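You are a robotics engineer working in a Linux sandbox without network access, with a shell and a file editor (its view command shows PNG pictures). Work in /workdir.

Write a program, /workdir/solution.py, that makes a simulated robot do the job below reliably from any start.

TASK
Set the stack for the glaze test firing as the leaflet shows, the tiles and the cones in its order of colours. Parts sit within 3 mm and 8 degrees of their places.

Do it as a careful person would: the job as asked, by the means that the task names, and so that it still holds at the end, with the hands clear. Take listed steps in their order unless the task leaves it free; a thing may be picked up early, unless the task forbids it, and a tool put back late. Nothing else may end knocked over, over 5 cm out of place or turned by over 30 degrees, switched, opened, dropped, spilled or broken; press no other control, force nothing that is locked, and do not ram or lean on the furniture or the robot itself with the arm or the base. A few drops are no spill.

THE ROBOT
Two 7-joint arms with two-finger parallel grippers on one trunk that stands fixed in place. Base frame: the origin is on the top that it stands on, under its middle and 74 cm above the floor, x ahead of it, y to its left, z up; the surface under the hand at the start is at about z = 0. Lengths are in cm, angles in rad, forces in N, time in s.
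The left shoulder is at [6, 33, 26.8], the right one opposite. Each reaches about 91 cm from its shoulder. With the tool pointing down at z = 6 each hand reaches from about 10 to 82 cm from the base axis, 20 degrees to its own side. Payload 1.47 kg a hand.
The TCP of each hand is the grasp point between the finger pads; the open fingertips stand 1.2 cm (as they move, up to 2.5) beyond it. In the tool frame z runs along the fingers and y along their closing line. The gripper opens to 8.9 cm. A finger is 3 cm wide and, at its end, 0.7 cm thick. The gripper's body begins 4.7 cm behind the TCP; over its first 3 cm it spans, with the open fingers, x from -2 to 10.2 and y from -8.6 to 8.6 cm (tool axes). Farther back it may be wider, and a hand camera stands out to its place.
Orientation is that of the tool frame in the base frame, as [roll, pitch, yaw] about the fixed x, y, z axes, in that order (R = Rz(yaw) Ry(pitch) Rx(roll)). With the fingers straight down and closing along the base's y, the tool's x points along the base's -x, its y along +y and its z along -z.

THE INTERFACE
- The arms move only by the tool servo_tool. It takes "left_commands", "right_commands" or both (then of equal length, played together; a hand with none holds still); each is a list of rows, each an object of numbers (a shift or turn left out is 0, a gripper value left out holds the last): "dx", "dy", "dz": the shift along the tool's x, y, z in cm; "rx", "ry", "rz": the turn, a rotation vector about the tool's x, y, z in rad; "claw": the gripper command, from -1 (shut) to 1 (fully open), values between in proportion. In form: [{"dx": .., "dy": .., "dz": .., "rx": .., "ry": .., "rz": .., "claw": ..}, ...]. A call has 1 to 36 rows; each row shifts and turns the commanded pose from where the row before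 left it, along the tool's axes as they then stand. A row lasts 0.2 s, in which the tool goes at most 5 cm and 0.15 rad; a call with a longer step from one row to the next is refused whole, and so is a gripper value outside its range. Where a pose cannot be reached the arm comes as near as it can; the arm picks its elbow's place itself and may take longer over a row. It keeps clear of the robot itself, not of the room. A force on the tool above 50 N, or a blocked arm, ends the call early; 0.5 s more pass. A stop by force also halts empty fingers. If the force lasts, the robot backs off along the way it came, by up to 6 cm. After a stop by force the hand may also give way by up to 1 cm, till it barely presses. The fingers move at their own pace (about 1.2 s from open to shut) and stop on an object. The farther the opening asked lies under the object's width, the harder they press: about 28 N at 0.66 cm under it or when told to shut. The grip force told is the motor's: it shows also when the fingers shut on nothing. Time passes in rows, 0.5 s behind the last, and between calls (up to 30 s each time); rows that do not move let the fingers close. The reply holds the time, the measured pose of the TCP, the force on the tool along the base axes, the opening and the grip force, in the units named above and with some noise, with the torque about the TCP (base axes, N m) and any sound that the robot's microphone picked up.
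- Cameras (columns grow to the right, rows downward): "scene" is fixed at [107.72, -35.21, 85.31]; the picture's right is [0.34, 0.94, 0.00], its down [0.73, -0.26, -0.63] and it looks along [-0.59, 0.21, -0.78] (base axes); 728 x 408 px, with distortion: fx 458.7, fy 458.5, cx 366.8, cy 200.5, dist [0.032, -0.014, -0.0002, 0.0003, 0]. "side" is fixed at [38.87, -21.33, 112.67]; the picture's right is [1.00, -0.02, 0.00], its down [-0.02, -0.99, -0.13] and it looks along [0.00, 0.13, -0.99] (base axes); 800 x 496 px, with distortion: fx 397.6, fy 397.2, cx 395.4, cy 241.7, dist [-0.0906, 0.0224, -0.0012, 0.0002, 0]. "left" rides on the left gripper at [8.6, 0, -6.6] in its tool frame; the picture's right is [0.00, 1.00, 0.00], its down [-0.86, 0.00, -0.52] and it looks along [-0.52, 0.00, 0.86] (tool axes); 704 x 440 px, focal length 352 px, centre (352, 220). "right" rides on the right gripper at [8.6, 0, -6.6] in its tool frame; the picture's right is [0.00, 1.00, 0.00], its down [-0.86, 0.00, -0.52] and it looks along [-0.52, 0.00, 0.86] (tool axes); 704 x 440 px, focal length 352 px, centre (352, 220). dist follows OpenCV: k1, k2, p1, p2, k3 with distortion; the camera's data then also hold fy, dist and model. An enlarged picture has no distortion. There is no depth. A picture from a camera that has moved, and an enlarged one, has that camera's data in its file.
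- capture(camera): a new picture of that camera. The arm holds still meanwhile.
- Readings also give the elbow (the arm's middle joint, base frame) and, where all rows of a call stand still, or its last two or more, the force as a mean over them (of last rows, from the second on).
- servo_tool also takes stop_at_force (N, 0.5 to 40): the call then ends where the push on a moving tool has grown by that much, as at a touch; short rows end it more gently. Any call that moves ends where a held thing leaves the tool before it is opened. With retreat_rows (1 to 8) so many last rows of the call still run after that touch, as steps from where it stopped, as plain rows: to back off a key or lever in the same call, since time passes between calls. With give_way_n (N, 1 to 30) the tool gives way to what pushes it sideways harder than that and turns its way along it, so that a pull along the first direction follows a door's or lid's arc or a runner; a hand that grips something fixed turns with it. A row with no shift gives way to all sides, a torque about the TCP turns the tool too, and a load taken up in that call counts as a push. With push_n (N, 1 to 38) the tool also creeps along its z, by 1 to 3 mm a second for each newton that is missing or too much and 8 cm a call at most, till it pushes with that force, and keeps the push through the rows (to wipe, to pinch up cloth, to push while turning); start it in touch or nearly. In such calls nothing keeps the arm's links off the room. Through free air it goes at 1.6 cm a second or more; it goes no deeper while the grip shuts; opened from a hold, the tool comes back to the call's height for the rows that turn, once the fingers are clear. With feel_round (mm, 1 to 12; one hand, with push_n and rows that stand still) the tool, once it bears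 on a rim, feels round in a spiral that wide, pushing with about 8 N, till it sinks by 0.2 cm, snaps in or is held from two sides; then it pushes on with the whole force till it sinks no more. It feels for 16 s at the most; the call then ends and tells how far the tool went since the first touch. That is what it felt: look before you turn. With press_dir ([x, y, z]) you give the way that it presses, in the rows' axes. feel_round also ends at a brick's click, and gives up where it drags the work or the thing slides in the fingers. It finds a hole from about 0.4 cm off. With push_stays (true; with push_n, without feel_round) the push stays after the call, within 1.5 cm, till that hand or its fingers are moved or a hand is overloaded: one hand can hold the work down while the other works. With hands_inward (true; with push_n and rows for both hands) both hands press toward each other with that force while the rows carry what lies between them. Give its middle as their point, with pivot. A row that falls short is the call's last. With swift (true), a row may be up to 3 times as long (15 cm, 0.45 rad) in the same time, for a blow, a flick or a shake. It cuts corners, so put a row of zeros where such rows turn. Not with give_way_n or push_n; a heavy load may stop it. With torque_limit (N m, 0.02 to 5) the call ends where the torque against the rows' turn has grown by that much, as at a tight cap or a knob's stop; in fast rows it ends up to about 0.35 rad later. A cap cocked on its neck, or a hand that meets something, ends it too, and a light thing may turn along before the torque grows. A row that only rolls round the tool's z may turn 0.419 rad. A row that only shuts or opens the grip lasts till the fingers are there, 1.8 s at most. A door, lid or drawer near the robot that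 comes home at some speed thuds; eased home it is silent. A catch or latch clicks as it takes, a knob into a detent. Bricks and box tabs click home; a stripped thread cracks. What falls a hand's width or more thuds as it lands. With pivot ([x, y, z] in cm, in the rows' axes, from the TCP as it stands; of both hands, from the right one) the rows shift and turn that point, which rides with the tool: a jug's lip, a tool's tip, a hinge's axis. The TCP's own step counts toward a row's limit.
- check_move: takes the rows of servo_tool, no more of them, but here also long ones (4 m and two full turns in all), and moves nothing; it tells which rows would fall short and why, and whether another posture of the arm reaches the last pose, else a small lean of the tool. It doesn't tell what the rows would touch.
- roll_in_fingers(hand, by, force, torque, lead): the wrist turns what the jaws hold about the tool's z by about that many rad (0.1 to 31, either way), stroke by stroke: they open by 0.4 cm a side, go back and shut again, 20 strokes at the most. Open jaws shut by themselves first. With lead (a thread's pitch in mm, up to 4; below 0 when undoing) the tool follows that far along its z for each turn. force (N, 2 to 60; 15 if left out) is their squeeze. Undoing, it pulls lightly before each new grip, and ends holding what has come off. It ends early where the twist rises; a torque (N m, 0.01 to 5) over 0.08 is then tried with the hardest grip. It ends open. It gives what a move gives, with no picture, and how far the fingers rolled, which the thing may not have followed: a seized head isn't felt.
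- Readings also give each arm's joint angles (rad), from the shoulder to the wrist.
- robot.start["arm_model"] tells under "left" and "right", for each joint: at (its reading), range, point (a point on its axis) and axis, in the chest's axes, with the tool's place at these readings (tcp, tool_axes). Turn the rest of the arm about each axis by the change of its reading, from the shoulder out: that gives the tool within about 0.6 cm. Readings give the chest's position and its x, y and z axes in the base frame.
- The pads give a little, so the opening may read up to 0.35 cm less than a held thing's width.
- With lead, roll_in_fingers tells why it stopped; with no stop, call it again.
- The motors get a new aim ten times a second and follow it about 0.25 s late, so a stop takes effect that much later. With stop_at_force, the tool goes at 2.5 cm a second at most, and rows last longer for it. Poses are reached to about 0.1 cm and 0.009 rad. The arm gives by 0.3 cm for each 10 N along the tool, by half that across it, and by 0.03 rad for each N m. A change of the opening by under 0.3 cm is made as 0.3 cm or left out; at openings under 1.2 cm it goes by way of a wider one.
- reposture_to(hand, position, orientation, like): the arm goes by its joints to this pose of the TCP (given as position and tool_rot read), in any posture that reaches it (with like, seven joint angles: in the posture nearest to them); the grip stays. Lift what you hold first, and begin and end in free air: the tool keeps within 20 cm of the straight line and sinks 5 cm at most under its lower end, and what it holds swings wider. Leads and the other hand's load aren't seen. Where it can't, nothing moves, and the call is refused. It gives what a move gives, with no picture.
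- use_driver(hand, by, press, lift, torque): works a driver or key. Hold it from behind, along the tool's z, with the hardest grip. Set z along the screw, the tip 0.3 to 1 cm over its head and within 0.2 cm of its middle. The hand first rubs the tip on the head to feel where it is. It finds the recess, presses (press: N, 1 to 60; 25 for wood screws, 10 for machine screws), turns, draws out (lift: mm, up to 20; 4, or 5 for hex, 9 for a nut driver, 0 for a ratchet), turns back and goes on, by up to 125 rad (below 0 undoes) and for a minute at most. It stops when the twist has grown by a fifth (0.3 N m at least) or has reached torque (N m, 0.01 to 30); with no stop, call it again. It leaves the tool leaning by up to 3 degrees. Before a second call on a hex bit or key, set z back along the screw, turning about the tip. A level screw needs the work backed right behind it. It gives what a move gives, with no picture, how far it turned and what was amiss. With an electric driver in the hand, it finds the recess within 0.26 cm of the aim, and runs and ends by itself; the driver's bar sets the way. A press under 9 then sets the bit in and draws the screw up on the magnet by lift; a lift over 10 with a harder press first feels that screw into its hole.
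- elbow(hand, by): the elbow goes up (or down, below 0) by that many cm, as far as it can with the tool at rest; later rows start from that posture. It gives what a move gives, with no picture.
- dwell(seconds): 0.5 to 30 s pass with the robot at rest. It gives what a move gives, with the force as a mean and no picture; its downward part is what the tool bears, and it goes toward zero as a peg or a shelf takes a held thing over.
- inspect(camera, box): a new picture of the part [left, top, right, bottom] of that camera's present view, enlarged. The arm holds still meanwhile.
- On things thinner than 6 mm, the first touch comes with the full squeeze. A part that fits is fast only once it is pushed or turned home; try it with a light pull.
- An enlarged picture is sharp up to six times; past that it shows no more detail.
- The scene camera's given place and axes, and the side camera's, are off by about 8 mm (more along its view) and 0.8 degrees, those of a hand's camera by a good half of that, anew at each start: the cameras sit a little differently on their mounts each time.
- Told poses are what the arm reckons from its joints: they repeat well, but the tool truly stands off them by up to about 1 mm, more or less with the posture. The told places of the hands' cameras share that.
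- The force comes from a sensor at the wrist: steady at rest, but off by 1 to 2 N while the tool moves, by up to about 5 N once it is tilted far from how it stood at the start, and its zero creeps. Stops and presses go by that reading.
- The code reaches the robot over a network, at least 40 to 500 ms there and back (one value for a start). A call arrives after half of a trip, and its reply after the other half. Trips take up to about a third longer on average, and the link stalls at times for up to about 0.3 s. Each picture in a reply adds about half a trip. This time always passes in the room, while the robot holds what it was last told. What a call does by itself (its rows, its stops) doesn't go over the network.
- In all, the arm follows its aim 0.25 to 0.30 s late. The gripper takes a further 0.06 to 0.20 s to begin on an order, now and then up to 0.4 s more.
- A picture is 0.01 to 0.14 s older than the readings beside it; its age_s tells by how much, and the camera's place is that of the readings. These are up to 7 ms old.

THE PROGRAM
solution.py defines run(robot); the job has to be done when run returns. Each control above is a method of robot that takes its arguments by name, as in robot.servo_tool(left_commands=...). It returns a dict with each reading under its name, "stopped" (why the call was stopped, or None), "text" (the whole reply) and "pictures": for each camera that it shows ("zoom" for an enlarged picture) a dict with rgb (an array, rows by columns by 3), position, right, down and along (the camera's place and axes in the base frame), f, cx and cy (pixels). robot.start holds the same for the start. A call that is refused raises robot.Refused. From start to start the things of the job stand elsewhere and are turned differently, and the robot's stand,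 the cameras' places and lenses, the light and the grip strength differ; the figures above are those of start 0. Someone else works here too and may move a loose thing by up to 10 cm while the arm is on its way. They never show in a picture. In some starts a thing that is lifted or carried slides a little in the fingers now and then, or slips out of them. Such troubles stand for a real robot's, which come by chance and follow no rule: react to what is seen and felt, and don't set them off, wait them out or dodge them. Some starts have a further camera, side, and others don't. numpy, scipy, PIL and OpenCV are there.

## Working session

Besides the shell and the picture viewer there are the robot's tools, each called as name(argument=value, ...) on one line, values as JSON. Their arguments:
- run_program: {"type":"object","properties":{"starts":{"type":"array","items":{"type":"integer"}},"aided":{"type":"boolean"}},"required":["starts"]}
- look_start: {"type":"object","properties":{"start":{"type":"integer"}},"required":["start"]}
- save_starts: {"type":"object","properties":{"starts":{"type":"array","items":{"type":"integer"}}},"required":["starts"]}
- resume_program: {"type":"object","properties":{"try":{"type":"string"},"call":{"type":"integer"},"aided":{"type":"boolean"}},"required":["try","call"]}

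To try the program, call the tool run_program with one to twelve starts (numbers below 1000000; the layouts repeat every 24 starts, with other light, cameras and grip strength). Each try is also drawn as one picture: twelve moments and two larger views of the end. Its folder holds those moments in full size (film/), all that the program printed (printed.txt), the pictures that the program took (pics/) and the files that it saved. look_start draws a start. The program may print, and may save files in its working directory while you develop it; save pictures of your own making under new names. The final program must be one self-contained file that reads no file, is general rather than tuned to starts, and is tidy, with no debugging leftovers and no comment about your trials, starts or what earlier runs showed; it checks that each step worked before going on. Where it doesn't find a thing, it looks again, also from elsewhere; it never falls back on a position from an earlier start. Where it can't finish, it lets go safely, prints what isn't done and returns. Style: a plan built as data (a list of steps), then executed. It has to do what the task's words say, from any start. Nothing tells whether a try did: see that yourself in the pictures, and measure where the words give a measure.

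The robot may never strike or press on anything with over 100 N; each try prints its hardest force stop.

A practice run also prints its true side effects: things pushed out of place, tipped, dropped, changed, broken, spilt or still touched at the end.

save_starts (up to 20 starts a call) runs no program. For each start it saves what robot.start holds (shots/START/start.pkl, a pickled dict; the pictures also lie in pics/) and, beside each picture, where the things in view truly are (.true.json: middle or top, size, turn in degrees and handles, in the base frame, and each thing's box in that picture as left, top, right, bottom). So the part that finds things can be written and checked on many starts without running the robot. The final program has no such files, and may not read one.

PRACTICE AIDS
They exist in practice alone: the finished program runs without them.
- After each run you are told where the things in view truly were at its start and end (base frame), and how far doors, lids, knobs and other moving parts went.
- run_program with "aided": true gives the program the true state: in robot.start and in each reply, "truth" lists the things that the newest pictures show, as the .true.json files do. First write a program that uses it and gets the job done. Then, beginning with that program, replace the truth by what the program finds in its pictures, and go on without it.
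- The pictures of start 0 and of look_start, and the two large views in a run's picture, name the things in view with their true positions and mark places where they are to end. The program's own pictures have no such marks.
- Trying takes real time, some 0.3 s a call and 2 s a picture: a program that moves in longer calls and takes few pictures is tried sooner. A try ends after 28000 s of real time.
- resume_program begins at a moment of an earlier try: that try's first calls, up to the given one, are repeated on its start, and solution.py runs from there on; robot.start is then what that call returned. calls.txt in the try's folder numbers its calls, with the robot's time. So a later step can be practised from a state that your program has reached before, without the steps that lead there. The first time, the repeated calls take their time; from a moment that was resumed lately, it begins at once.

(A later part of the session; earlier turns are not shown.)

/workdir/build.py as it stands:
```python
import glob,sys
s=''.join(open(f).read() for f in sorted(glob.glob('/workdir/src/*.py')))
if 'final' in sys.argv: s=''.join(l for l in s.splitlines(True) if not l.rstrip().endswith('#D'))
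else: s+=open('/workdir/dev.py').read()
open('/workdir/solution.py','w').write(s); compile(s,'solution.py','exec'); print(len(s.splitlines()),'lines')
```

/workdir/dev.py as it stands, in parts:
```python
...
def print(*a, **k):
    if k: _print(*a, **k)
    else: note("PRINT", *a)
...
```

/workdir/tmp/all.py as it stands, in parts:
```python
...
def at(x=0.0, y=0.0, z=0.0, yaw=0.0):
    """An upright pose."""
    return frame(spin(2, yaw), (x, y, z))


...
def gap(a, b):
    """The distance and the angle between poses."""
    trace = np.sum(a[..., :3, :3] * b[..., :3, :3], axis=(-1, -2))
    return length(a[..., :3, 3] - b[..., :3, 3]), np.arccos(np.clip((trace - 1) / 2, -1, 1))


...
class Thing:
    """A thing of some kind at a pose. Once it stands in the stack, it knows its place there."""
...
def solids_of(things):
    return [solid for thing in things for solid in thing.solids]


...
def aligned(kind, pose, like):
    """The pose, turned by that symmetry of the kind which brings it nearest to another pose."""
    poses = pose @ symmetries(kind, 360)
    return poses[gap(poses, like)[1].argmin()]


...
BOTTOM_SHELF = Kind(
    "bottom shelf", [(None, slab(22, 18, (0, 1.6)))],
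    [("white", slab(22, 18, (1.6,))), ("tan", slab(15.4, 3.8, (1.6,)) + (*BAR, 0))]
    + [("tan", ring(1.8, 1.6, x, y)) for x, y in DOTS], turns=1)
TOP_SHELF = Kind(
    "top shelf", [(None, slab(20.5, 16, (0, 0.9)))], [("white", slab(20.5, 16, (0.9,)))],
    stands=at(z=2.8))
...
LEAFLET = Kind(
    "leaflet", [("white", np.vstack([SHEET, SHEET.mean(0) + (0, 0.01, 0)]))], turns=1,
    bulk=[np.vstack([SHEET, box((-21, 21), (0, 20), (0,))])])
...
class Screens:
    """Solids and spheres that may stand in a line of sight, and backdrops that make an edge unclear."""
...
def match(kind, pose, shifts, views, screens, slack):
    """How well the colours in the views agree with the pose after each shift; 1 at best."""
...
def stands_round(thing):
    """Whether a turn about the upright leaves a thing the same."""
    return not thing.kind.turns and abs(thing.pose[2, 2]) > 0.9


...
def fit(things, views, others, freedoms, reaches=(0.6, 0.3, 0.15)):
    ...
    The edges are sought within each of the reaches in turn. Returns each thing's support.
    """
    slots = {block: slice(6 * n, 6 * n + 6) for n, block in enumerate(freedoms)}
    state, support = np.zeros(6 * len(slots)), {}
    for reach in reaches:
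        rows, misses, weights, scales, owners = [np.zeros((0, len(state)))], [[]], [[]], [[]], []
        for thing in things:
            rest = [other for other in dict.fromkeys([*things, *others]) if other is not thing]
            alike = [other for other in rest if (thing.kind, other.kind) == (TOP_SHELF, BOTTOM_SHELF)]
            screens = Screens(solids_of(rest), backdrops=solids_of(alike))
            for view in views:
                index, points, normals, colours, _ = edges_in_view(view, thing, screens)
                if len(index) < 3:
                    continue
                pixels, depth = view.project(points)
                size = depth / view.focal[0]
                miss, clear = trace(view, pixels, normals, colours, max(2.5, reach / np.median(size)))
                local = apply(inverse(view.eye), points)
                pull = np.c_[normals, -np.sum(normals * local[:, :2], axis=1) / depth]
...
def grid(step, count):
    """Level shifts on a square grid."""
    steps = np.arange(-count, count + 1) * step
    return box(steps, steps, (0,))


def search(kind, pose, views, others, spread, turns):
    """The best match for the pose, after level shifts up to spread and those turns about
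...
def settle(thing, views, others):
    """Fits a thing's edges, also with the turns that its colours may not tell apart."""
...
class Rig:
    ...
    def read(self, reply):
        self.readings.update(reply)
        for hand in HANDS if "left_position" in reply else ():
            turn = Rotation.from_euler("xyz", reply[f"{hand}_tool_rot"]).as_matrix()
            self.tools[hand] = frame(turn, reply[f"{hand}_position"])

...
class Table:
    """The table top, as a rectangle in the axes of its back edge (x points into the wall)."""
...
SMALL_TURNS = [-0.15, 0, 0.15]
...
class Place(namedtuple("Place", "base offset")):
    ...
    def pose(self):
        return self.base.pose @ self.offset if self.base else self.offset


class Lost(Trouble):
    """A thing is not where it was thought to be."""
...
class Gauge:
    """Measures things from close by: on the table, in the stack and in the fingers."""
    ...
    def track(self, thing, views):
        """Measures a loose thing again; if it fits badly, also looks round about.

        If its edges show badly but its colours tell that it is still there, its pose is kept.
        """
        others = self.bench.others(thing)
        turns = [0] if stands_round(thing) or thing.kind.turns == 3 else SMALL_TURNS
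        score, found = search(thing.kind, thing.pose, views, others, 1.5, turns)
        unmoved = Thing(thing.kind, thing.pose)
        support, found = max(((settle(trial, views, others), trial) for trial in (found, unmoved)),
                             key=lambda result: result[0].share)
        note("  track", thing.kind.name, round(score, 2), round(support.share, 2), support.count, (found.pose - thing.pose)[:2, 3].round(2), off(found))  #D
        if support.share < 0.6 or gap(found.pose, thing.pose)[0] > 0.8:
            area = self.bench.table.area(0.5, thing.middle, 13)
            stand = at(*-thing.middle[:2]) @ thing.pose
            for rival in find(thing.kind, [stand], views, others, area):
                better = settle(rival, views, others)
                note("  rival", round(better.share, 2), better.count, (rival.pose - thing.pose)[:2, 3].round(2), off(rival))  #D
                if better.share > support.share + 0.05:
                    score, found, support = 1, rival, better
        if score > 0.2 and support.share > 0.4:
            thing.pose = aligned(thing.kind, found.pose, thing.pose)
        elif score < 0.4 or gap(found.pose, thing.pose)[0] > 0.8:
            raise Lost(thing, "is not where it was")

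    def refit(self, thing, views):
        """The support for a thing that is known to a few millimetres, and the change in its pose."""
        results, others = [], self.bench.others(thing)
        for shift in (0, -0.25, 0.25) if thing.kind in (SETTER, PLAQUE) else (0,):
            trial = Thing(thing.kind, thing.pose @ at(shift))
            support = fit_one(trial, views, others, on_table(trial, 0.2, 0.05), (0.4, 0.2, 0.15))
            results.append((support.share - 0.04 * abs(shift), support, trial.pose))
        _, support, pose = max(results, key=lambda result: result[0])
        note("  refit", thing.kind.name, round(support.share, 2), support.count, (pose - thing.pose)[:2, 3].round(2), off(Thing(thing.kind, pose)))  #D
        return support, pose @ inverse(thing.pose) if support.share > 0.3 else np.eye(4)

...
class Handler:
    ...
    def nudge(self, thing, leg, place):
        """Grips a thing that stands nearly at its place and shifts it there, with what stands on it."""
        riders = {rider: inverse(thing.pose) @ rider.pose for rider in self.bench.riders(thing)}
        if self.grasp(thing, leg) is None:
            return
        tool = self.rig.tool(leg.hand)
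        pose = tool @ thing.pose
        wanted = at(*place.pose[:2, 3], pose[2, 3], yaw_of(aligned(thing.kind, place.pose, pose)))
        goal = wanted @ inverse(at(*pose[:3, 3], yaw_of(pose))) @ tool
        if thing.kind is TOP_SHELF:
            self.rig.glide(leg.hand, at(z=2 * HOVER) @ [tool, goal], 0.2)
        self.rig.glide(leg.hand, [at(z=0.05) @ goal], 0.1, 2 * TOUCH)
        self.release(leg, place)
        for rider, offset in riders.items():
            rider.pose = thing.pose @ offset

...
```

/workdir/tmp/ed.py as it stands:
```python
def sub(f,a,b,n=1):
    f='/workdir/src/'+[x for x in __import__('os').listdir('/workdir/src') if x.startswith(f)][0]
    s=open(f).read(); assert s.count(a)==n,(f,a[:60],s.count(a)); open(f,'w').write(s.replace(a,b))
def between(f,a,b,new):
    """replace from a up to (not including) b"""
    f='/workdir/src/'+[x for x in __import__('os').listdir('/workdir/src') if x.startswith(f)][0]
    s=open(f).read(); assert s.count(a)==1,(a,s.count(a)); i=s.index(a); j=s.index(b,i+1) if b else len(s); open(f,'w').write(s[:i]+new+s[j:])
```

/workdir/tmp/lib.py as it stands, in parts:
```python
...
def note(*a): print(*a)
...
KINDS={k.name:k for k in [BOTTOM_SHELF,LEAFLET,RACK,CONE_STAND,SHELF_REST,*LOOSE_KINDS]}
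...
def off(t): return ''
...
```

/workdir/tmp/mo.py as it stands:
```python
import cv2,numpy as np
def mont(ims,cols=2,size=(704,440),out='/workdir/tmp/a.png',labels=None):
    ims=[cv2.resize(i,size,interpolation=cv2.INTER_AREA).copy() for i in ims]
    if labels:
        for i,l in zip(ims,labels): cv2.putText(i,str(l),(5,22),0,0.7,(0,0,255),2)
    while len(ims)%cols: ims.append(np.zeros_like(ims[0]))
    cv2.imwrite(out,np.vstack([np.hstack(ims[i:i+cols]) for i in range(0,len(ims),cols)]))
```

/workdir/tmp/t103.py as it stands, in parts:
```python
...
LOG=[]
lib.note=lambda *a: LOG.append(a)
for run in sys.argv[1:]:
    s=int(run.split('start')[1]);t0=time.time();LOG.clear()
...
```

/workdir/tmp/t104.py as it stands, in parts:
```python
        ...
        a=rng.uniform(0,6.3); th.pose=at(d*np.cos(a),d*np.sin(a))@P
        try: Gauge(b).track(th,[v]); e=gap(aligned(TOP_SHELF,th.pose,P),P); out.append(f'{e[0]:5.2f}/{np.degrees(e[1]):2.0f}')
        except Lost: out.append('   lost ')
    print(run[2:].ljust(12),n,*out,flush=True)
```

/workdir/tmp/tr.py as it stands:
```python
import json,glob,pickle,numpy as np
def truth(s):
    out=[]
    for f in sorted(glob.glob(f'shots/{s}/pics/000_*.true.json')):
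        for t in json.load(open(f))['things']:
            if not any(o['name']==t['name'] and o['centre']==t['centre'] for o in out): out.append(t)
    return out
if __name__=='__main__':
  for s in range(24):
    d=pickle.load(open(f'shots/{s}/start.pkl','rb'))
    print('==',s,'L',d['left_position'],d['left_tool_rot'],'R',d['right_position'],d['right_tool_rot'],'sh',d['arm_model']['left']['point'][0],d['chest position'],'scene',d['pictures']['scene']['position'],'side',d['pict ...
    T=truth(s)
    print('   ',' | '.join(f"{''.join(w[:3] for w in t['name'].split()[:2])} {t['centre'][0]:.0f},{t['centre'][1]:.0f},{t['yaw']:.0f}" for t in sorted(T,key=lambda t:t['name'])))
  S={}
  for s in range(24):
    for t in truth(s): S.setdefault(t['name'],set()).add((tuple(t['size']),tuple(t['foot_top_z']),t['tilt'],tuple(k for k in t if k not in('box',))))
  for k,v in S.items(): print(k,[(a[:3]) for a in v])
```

```bash
cd /workdir/tmp && python - <<'E'
from ed import *
sub('45','''            alike = [other for other in rest if (thing.kind, other.kind) == (TOP_SHELF, BOTTOM_SHELF)]
            screens = Screens(solids_of(rest), backdrops=solids_of(alike))
''','''            white = [other for other in rest if other.kind in (BOTTOM_SHELF, LEAFLET)]
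            screens = Screens(solids_of(rest), backdrops=solids_of(white * (thing.kind is TOP_SHELF)))
''')
E
cat > t105.py <<'E'
from lib import *
import lib,re,os
lib.note=lambda *a: None
D=pickle.load(open('/workdir/tmp/shelfviews.pkl','rb')); rng=np.random.default_rng(0)
class B: 
    rig=None
    def others(s,t): return [x for x in s.things if x is not t]
part=int(sys.argv[1]); 
for run,n,v,things,table,P in D[part::2]:
    v.camera.calibrated=True
    b=B(); b.things=[Thing(KINDS[k],p) for k,p in things]; b.table=Table(*table); th=[t for t in b.things if t.kind is TOP_SHELF][0]; out=[]
    P[2,3]=2.8
    for d in [.1,.3,6,9,7,8]:
        a=rng.uniform(0,6.3); th.pose=at(d*np.cos(a),d*np.sin(a))@P
        if d>6.5 and d<8.5: th.pose=P@at(yaw=rng.integers(4)*np.pi/2)@at(d-2); th.pose[:3,:3]=P[:3,:3]
        s,ch=Gauge(b).refit(th,[v]); m=match(TOP_SHELF,ch@th.pose,np.zeros((1,3)),[v],Screens(solids_of(b.others(th))),.3)[0]
        e=gap(ch@th.pose,P)[0]
        out.append(f'{s.share:.2f}/{m:5.2f}'+(f' {s.count:3d} e{e:.2f} |' if d<1 else ' |'))
    print(run[2:].ljust(11),n,*out,flush=True)
E
export OMP_NUM_THREADS=1; python t105.py 0 > a.txt 2>&1 & python t105.py 1 > b.txt 2>&1; wait; cat a.txt b.txt | sort
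```

```text
6_start56   266 0.91/ 0.85 335 e0.04 | 0.91/ 0.85 335 e0.04 | 0.08/ 0.06 | 0.22/ 0.22 | 0.51/ 0.42 | 0.42/ 0.26 |
6_start56   268 0.91/ 0.82 280 e0.03 | 0.91/ 0.82 280 e0.03 | 0.11/ 0.06 | 0.38/ 0.17 | 0.55/ 0.42 | 0.42/ 0.31 |
6_start61   273 0.86/ 0.86 361 e0.05 | 0.86/ 0.86 361 e0.05 | 0.09/ 0.02 | 0.14/-0.01 | 0.46/ 0.41 | 0.33/ 0.27 |
6_start61   275 0.70/ 0.77 335 e0.03 | 0.70/ 0.77 335 e0.03 | 0.15/-0.00 | 0.16/-0.01 | 0.39/ 0.34 | 0.33/ 0.36 |
6_start62   279 0.82/ 0.87 361 e0.21 | 0.82/ 0.87 361 e0.21 | 0.07/ 0.02 | 0.05/ 0.03 | 0.35/ 0.28 | 0.31/ 0.23 |
6_start62   281 0.77/ 0.83 316 e0.19 | 0.76/ 0.83 316 e0.19 | 0.08/ 0.04 | 0.03/-0.00 | 0.34/ 0.33 | 0.32/ 0.28 |
6_start63   266 0.79/ 0.67 232 e0.18 | 0.79/ 0.67 232 e0.18 | 0.10/ 0.01 | 0.37/ 0.02 | 0.48/ 0.26 | 0.43/ 0.18 |
6_start63   268 0.76/ 0.60 184 e0.13 | 0.69/ 0.57 174 e0.47 | 0.14/ 0.02 | 0.12/ 0.08 | 0.49/ 0.22 | 0.42/ 0.23 |
6_start64   334 0.81/ 0.79 192 e0.23 | 0.62/ 0.62 192 e0.38 | 0.05/ 0.02 | 0.03/-0.07 | 0.48/ 0.32 | 0.46/ 0.19 |
6_start64   336 0.73/ 0.73 178 e0.27 | 0.63/ 0.68 165 e0.33 | 0.05/ 0.02 | 0.08/ 0.04 | 0.52/ 0.29 | 0.51/ 0.28 |
6_start65   243 0.94/ 0.76 179 e0.07 | 0.94/ 0.76 179 e0.07 | 0.02/ 0.02 | 0.01/-0.00 | 0.77/ 0.34 | 0.78/ 0.20 |
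6_start65   245 0.91/ 0.67 128 e0.17 | 0.91/ 0.67 128 e0.16 | 0.03/ 0.00 | 0.00/-0.02 | 0.85/ 0.37 | 0.84/ 0.49 |
6_start66   304 0.80/ 0.49  68 e0.08 | 0.80/ 0.49  68 e0.08 | 0.02/-0.01 | 0.01/ 0.00 | 0.76/ 0.26 | 0.76/ 0.26 |
6_start66   307 0.75/ 0.25  50 e0.09 | 0.75/ 0.24  50 e0.18 | 0.02/ 0.04 | 0.02/ 0.00 | 0.75/ 0.29 | 0.76/ 0.30 |
6_start67   282 0.89/ 0.86 361 e0.10 | 0.89/ 0.86 361 e0.10 | 0.14/ 0.02 | 0.18/ 0.01 | 0.49/ 0.41 | 0.51/ 0.39 |
6_start67   284 0.85/ 0.83 333 e0.09 | 0.85/ 0.83 333 e0.09 | 0.14/ 0.02 | 0.14/ 0.00 | 0.45/ 0.40 | 0.50/ 0.40 |
6_start68   257 0.73/ 0.86 354 e0.10 | 0.74/ 0.86 354 e0.10 | 0.06/ 0.19 | 0.10/ 0.03 | 0.34/ 0.41 | 0.42/ 0.36 |
6_start68   259 0.61/ 0.79 307 e0.12 | 0.61/ 0.79 307 e0.12 | 0.06/ 0.13 | 0.10/ 0.01 | 0.33/ 0.44 | 0.30/ 0.29 |
6_start69   296 0.84/ 0.84 318 e0.24 | 0.84/ 0.84 318 e0.24 | 0.13/ 0.02 | 0.32/ 0.24 | 0.38/ 0.36 | 0.40/ 0.28 |
6_start69   298 0.75/ 0.78 284 e0.26 | 0.61/ 0.70 270 e0.35 | 0.14/ 0.02 | 0.31/ 0.25 | 0.39/ 0.32 | 0.31/ 0.24 |
6_start70   249 0.89/ 0.86 361 e0.07 | 0.89/ 0.86 361 e0.07 | 0.21/ 0.16 | 0.40/ 0.28 | 0.47/ 0.39 | 0.48/ 0.40 |
6_start70   251 0.81/ 0.78 333 e0.06 | 0.81/ 0.78 333 e0.06 | 0.20/ 0.26 | 0.38/ 0.18 | 0.42/ 0.33 | 0.44/ 0.33 |
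6_start71   313 0.70/ 0.67 116 e0.16 | 0.70/ 0.67 116 e0.16 | 0.14/ 0.10 | 0.04/-0.00 | 0.30/ 0.20 | 0.58/ 0.25 |
6_start71   315 0.59/ 0.53  80 e0.15 | 0.58/ 0.51  81 e0.12 | 0.03/ 0.01 | 0.08/ 0.00 | 0.23/ 0.20 | 0.58/ 0.31 |
7_start61   292 0.85/ 0.86 361 e0.05 | 0.85/ 0.86 361 e0.05 | 0.09/ 0.16 | 0.11/ 0.00 | 0.43/ 0.39 | 0.55/ 0.49 |
7_start61   294 0.70/ 0.79 333 e0.02 | 0.70/ 0.79 333 e0.02 | 0.09/ 0.16 | 0.15/ 0.00 | 0.36/ 0.32 | 0.46/ 0.44 |
7_start62   277 0.86/ 0.87 361 e0.25 | 0.53/ 0.71 361 e0.22 | 0.07/ 0.02 | 0.37/ 0.27 | 0.38/ 0.27 | 0.44/ 0.34 |
7_start62   279 0.81/ 0.85 315 e0.21 | 0.80/ 0.85 318 e0.21 | 0.09/ 0.04 | 0.34/ 0.24 | 0.36/ 0.34 | 0.38/ 0.27 |
7_start69   273 0.88/ 0.86 361 e0.12 | 0.88/ 0.86 361 e0.12 | 0.11/ 0.16 | 0.11/-0.01 | 0.46/ 0.40 | 0.37/ 0.27 |
7_start69   275 0.80/ 0.82 331 e0.23 | 0.80/ 0.82 331 e0.23 | 0.08/ 0.15 | 0.09/-0.05 | 0.44/ 0.32 | 0.42/ 0.34 |
7_start74   314 0.85/ 0.86 305 e0.14 | 0.85/ 0.86 305 e0.14 | 0.14/ 0.02 | 0.14/ 0.04 | 0.45/ 0.42 | 0.51/ 0.34 |
7_start74   316 0.78/ 0.81 260 e0.13 | 0.78/ 0.81 260 e0.13 | 0.15/ 0.03 | 0.13/ 0.02 | 0.49/ 0.39 | 0.42/ 0.31 |
7_start75   265 0.85/ 0.82 309 e0.16 | 0.85/ 0.82 309 e0.16 | 0.43/ 0.38 | 0.14/ 0.14 | 0.50/ 0.41 | 0.43/ 0.38 |
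7_start75   267 0.77/ 0.76 266 e0.16 | 0.77/ 0.76 266 e0.16 | 0.51/ 0.39 | 0.29/ 0.11 | 0.49/ 0.38 | 0.51/ 0.39 |
7_start79   256 0.92/ 0.85 323 e0.07 | 0.92/ 0.85 323 e0.07 | 0.14/ 0.02 | 0.04/ 0.01 | 0.32/ 0.29 | 0.47/ 0.38 |
7_start79   258 0.84/ 0.83 277 e0.05 | 0.84/ 0.83 277 e0.06 | 0.15/-0.07 | 0.04/-0.01 | 0.38/ 0.34 | 0.48/ 0.37 |
7_start80   256 0.88/ 0.86 337 e0.04 | 0.88/ 0.86 337 e0.04 | 0.05/ 0.01 | 0.05/ 0.02 | 0.37/ 0.32 | 0.47/ 0.42 |
7_start80   260 0.82/ 0.81 266 e0.08 | 0.82/ 0.81 266 e0.08 | 0.11/ 0.01 | 0.09/ 0.00 | 0.35/ 0.29 | 0.51/ 0.42 |
7_start86   260 0.92/ 0.87 361 e0.05 | 0.92/ 0.87 361 e0.05 | 0.10/ 0.03 | 0.03/ 0.02 | 0.51/ 0.44 | 0.48/ 0.40 |
7_start86   262 0.87/ 0.82 315 e0.03 | 0.87/ 0.82 315 e0.03 | 0.05/ 0.04 | 0.05/ 0.02 | 0.46/ 0.41 | 0.46/ 0.44 |
7_start89   288 0.87/ 0.85 319 e0.21 | 0.87/ 0.85 319 e0.21 | 0.09/ 0.02 | 0.09/ 0.02 | 0.45/ 0.38 | 0.43/ 0.20 |
7_start89   290 0.78/ 0.80 237 e0.16 | 0.78/ 0.80 237 e0.16 | 0.13/ 0.01 | 0.03/ 0.02 | 0.39/ 0.32 | 0.27/ 0.14 |
7_start90   278 0.80/ 0.50  71 e0.02 | 0.80/ 0.50  69 e0.03 | 0.02/ 0.00 | 0.06/-0.00 | 0.37/ 0.17 | 0.34/ 0.15 |
7_start90   281 0.77/ 0.30  50 e0.06 | 0.77/ 0.25  50 e0.27 | 0.00/-0.01 | 0.00/ 0.09 | 0.40/ 0.21 | 0.37/ 0.17 |
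7_start91   281 0.93/ 0.86 361 e0.10 | 0.93/ 0.86 361 e0.10 | 0.56/ 0.36 | 0.16/ 0.04 | 0.54/ 0.43 | 0.55/ 0.36 |
7_start91   283 0.86/ 0.84 331 e0.10 | 0.86/ 0.84 331 e0.10 | 0.51/ 0.29 | 0.17/ 0.04 | 0.50/ 0.42 | 0.52/ 0.29 |
7_start95   327 0.83/ 0.75 239 e0.05 | 0.83/ 0.75 239 e0.05 | 0.08/ 0.02 | 0.07/-0.00 | 0.36/ 0.22 | 0.36/ 0.20 |
7_start95   329 0.79/ 0.71 192 e0.15 | 0.79/ 0.71 192 e0.15 | 0.09/ 0.04 | 0.26/-0.00 | 0.43/ 0.28 | 0.34/ 0.22 |
8_start103  269 0.91/ 0.84 325 e0.04 | 0.91/ 0.84 325 e0.04 | 0.14/ 0.02 | 0.45/ 0.30 | 0.52/ 0.43 | 0.48/ 0.38 |
8_start103  271 0.81/ 0.79 276 e0.04 | 0.81/ 0.79 276 e0.04 | 0.16/-0.07 | 0.45/ 0.21 | 0.47/ 0.40 | 0.48/ 0.39 |
8_start105  270 0.91/ 0.85 333 e0.03 | 0.91/ 0.85 333 e0.03 | 0.11/ 0.10 | 0.13/-0.01 | 0.51/ 0.41 | 0.37/ 0.28 |
8_start105  272 0.84/ 0.82 285 e0.05 | 0.84/ 0.82 285 e0.05 | 0.21/ 0.07 | 0.17/-0.05 | 0.52/ 0.42 | 0.38/ 0.29 |
8_start106  303 0.84/ 0.86 361 e0.15 | 0.84/ 0.86 361 e0.15 | 0.21/ 0.02 | 0.19/ 0.03 | 0.36/ 0.28 | 0.35/ 0.26 |
8_start106  305 0.73/ 0.81 331 e0.15 | 0.73/ 0.81 331 e0.15 | 0.22/ 0.09 | 0.19/ 0.05 | 0.38/ 0.35 | 0.36/ 0.35 |
8_start109  267 0.77/ 0.66  86 e0.14 | 0.78/ 0.69  86 e0.10 | 0.12/ 0.05 | 0.06/ 0.04 | 0.77/ 0.30 | 0.01/ 0.13 |
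8_start109  269 0.64/ 0.39  72 e0.12 | 0.65/ 0.39  74 e0.12 | 0.05/ 0.11 | 0.02/-0.02 | 0.64/ 0.43 | 0.00/-0.11 |
8_start110  259 0.85/ 0.83 361 e0.10 | 0.85/ 0.83 361 e0.10 | 0.44/ 0.33 | 0.12/ 0.00 | 0.50/ 0.41 | 0.44/ 0.33 |
8_start110  261 0.92/ 0.84 317 e0.12 | 0.92/ 0.84 317 e0.12 | 0.46/ 0.29 | 0.11/ 0.02 | 0.51/ 0.42 | 0.46/ 0.29 |
8_start114  272 0.79/ 0.52  69 e0.05 | 0.79/ 0.52  69 e0.06 | 0.06/ 0.10 | 0.06/ 0.03 | 0.77/ 0.28 | 0.17/ 0.14 |
8_start114  274 0.74/ 0.29  50 e0.05 | 0.74/ 0.25  52 e0.26 | 0.01/ 0.05 | 0.02/ 0.03 | 0.73/ 0.29 | 0.08/ 0.10 |
8_start114  280 0.76/ 0.50  66 e0.09 | 0.76/ 0.50  66 e0.10 | 0.02/ 0.01 | 0.05/ 0.09 | 0.20/ 0.21 | 0.16/ 0.13 |
8_start114  282 0.69/ 0.29  52 e0.04 | 0.68/ 0.31  50 e0.24 | 0.04/ 0.07 | 0.05/-0.03 | 0.06/ 0.09 | 0.06/ 0.08 |
8_start115  282 0.86/ 0.87 361 e0.07 | 0.86/ 0.87 361 e0.08 | 0.09/ 0.01 | 0.17/ 0.01 | 0.46/ 0.44 | 0.47/ 0.36 |
8_start115  284 0.79/ 0.84 324 e0.03 | 0.79/ 0.84 324 e0.03 | 0.14/ 0.01 | 0.12/-0.01 | 0.41/ 0.40 | 0.42/ 0.30 |
8_start117  267 0.87/ 0.86 361 e0.20 | 0.87/ 0.86 361 e0.20 | 0.07/ 0.03 | 0.06/ 0.02 | 0.50/ 0.41 | 0.49/ 0.39 |
8_start117  269 0.74/ 0.84 335 e0.21 | 0.74/ 0.84 335 e0.21 | 0.05/ 0.05 | 0.04/ 0.03 | 0.43/ 0.42 | 0.42/ 0.38 |
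8_start119  304 0.83/ 0.67 119 e0.03 | 0.83/ 0.67 119 e0.03 | 0.04/ 0.00 | 0.04/-0.03 | 0.28/ 0.20 | 0.42/ 0.32 |
8_start119  306 0.72/ 0.48  88 e0.07 | 0.72/ 0.48  87 e0.08 | 0.05/ 0.02 | 0.04/-0.02 | 0.15/ 0.21 | 0.42/ 0.34 |
8_start91   304 0.86/ 0.87 361 e0.13 | 0.87/ 0.87 361 e0.14 | 0.25/ 0.22 | 0.17/ 0.02 | 0.51/ 0.43 | 0.48/ 0.41 |
8_start91   306 0.85/ 0.84 331 e0.09 | 0.86/ 0.84 331 e0.09 | 0.22/ 0.23 | 0.32/ 0.18 | 0.53/ 0.41 | 0.51/ 0.40 |
8_start95   305 0.68/ 0.68 115 e0.18 | 0.67/ 0.68 116 e0.18 | 0.19/ 0.13 | 0.11/-0.18 | 0.34/ 0.34 | 0.32/ 0.18 |
8_start95   307 0.62/ 0.53  82 e0.19 | 0.21/ 0.55  80 e0.30 | 0.12/ 0.12 | 0.05/-0.01 | 0.34/ 0.33 | 0.13/ 0.16 |
```

```bash
cd /workdir/tmp && python - <<'E'
from ed import *
sub('80','''        others = self.bench.others(thing)
        turns = [0] if stands_round(thing) or thing.kind.turns == 3 else SMALL_TURNS
''','''        if thing.kind is TOP_SHELF:
            return self.confirm(thing, views)
        others = self.bench.others(thing)
        turns = [0] if stands_round(thing) or thing.kind.turns == 3 else SMALL_TURNS
''')
sub('80','''    def refit(self, thing, views):
''','''    def confirm(self, shelf, views):
        """Measures the top shelf where it should be; a close view shows too little to seek it."""
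        others, seen = self.bench.others(shelf), Thing(TOP_SHELF, shelf.pose)
        share, screens = settle(seen, views, others).share, Screens(solids_of(others))
        rival = search(TOP_SHELF, shelf.pose, views, others, 10, SMALL_TURNS)[1]
        here, there = (match(TOP_SHELF, trial.pose, grid(0.1, 1), views, screens, 0.3).max()
                       for trial in (seen, rival))
        note("  confirm top shelf", round(share, 2), round(here, 2), round(there, 2), (seen.pose - shelf.pose)[:2, 3].round(2), off(seen))  #D
        if there > here + 0.15 or max(share, here) < 0.45:
            raise Lost(shelf, "is not where it was")
        if share > 0.45:
            shelf.pose = aligned(TOP_SHELF, seen.pose, shelf.pose)

    def refit(self, thing, views):
''')
s=open('t104.py').read()
s=s.replace("lib.note=lambda *a: None","LOG=[]\nlib.note=lambda *a: LOG.append(a)").replace("""        try: Gauge""","""        if d in (7,8): th.pose=P@at(yaw=rng.integers(4)*np.pi/2)@at(d-2); th.pose[:3,:3]=P[:3,:3]
        try: Gauge""").replace("""        except Lost: out.append('   lost ')
""","""        except Lost: out.append('   lost ')
        if d<1: out.append('(%.2f %.2f %.2f)'%LOG[-1][1:4])
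""")
open('t104.py','w').write(s)
E
export OMP_NUM_THREADS=1; python t104.py 0 m > a.txt 2>&1 & python t104.py 1 m > b.txt 2>&1; wait; cat a.txt b.txt | sort > ab1.txt; grep -c "lost *lost *lost *lost" ab1.txt;  awk '{ok=($0 ~ /lost +lost +lost +lost/); match($0,/\(([0-9. -]+)\)/); if(!ok || $0 ~ /\(0\.[0-6]/ || $0 ~ /lost +\(/) print}' ab1.txt; python - <<'E'
import re
X=[tuple(map(float,m)) for l in open('/workdir/tmp/ab1.txt') for m in re.findall(r'\((\S+) (\S+) (\S+)\)',l)]
print(sorted(round(c-b,2) for a,b,c in X)[-8:], sorted(a for a,b,c in X)[:6])
print(sorted(float(m) for l in open('/workdir/tmp/ab1.txt') for m in re.findall(r'(\S+)/ ?\d+ \(',l))[-6:])
E
```

```text
65
6_start65    245  0.17/ 0 (0.91 0.68 0.71)  0.17/ 0 (0.91 0.68 0.64)    lost     lost     lost   6.00/ 0
6_start66    307  0.07/ 0 (0.76 0.27 0.34)  0.18/ 0 (0.75 0.25 0.31)    lost     lost   5.00/ 0  6.00/ 0
6_start68    259  0.12/ 0 (0.61 0.80 0.80)  0.12/ 0 (0.61 0.80 0.80)    lost     lost     lost     lost 
6_start71    315  0.19/ 0 (0.59 0.53 0.55)  0.19/ 0 (0.59 0.53 0.54)    lost     lost     lost     lost 
8_start103   271  0.04/ 0 (0.81 0.80 0.80)  0.04/ 0 (0.81 0.80 0.81)    lost     lost   0.48/ 0    lost 
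8_start105   272  0.05/ 0 (0.84 0.82 0.82)  0.05/ 0 (0.84 0.82 0.83)    lost     lost   0.56/ 0    lost 
8_start109   269  0.12/ 0 (0.65 0.39 0.33)  0.12/ 0 (0.65 0.39 0.38)    lost     lost   5.00/ 0    lost 
8_start114   274  0.07/ 0 (0.74 0.32 0.28)  0.22/ 0 (0.74 0.30 0.31)    lost     lost   5.00/ 0    lost 
8_start114   282  0.04/ 0 (0.69 0.33 0.34)  0.24/ 0 (0.68 0.32 0.33)    lost     lost     lost     lost 
8_start115   284  0.03/ 0 (0.80 0.84 0.84)  0.03/ 0 (0.80 0.84 0.84)    lost     lost   0.57/ 0    lost 
8_start95    305  0.19/ 0 (0.69 0.69 0.68)  0.19/ 0 (0.69 0.69 0.69)    lost     lost     lost     lost 
8_start95    307  0.20/ 0 (0.62 0.54 0.55)  0.20/ 0 (0.63 0.54 0.55)    lost     lost     lost     lost 
[0.02, 0.02, 0.03, 0.03, 0.04, 0.06, 0.07, 0.07] [0.59, 0.59, 0.61, 0.61, 0.62, 0.63]
[0.25, 0.27, 0.27, 0.27, 0.27, 0.27]
```

```bash
cd /workdir
python build.py && python -c "
import solution" ; rm -f log.txt
```

```text
2865 lines
```

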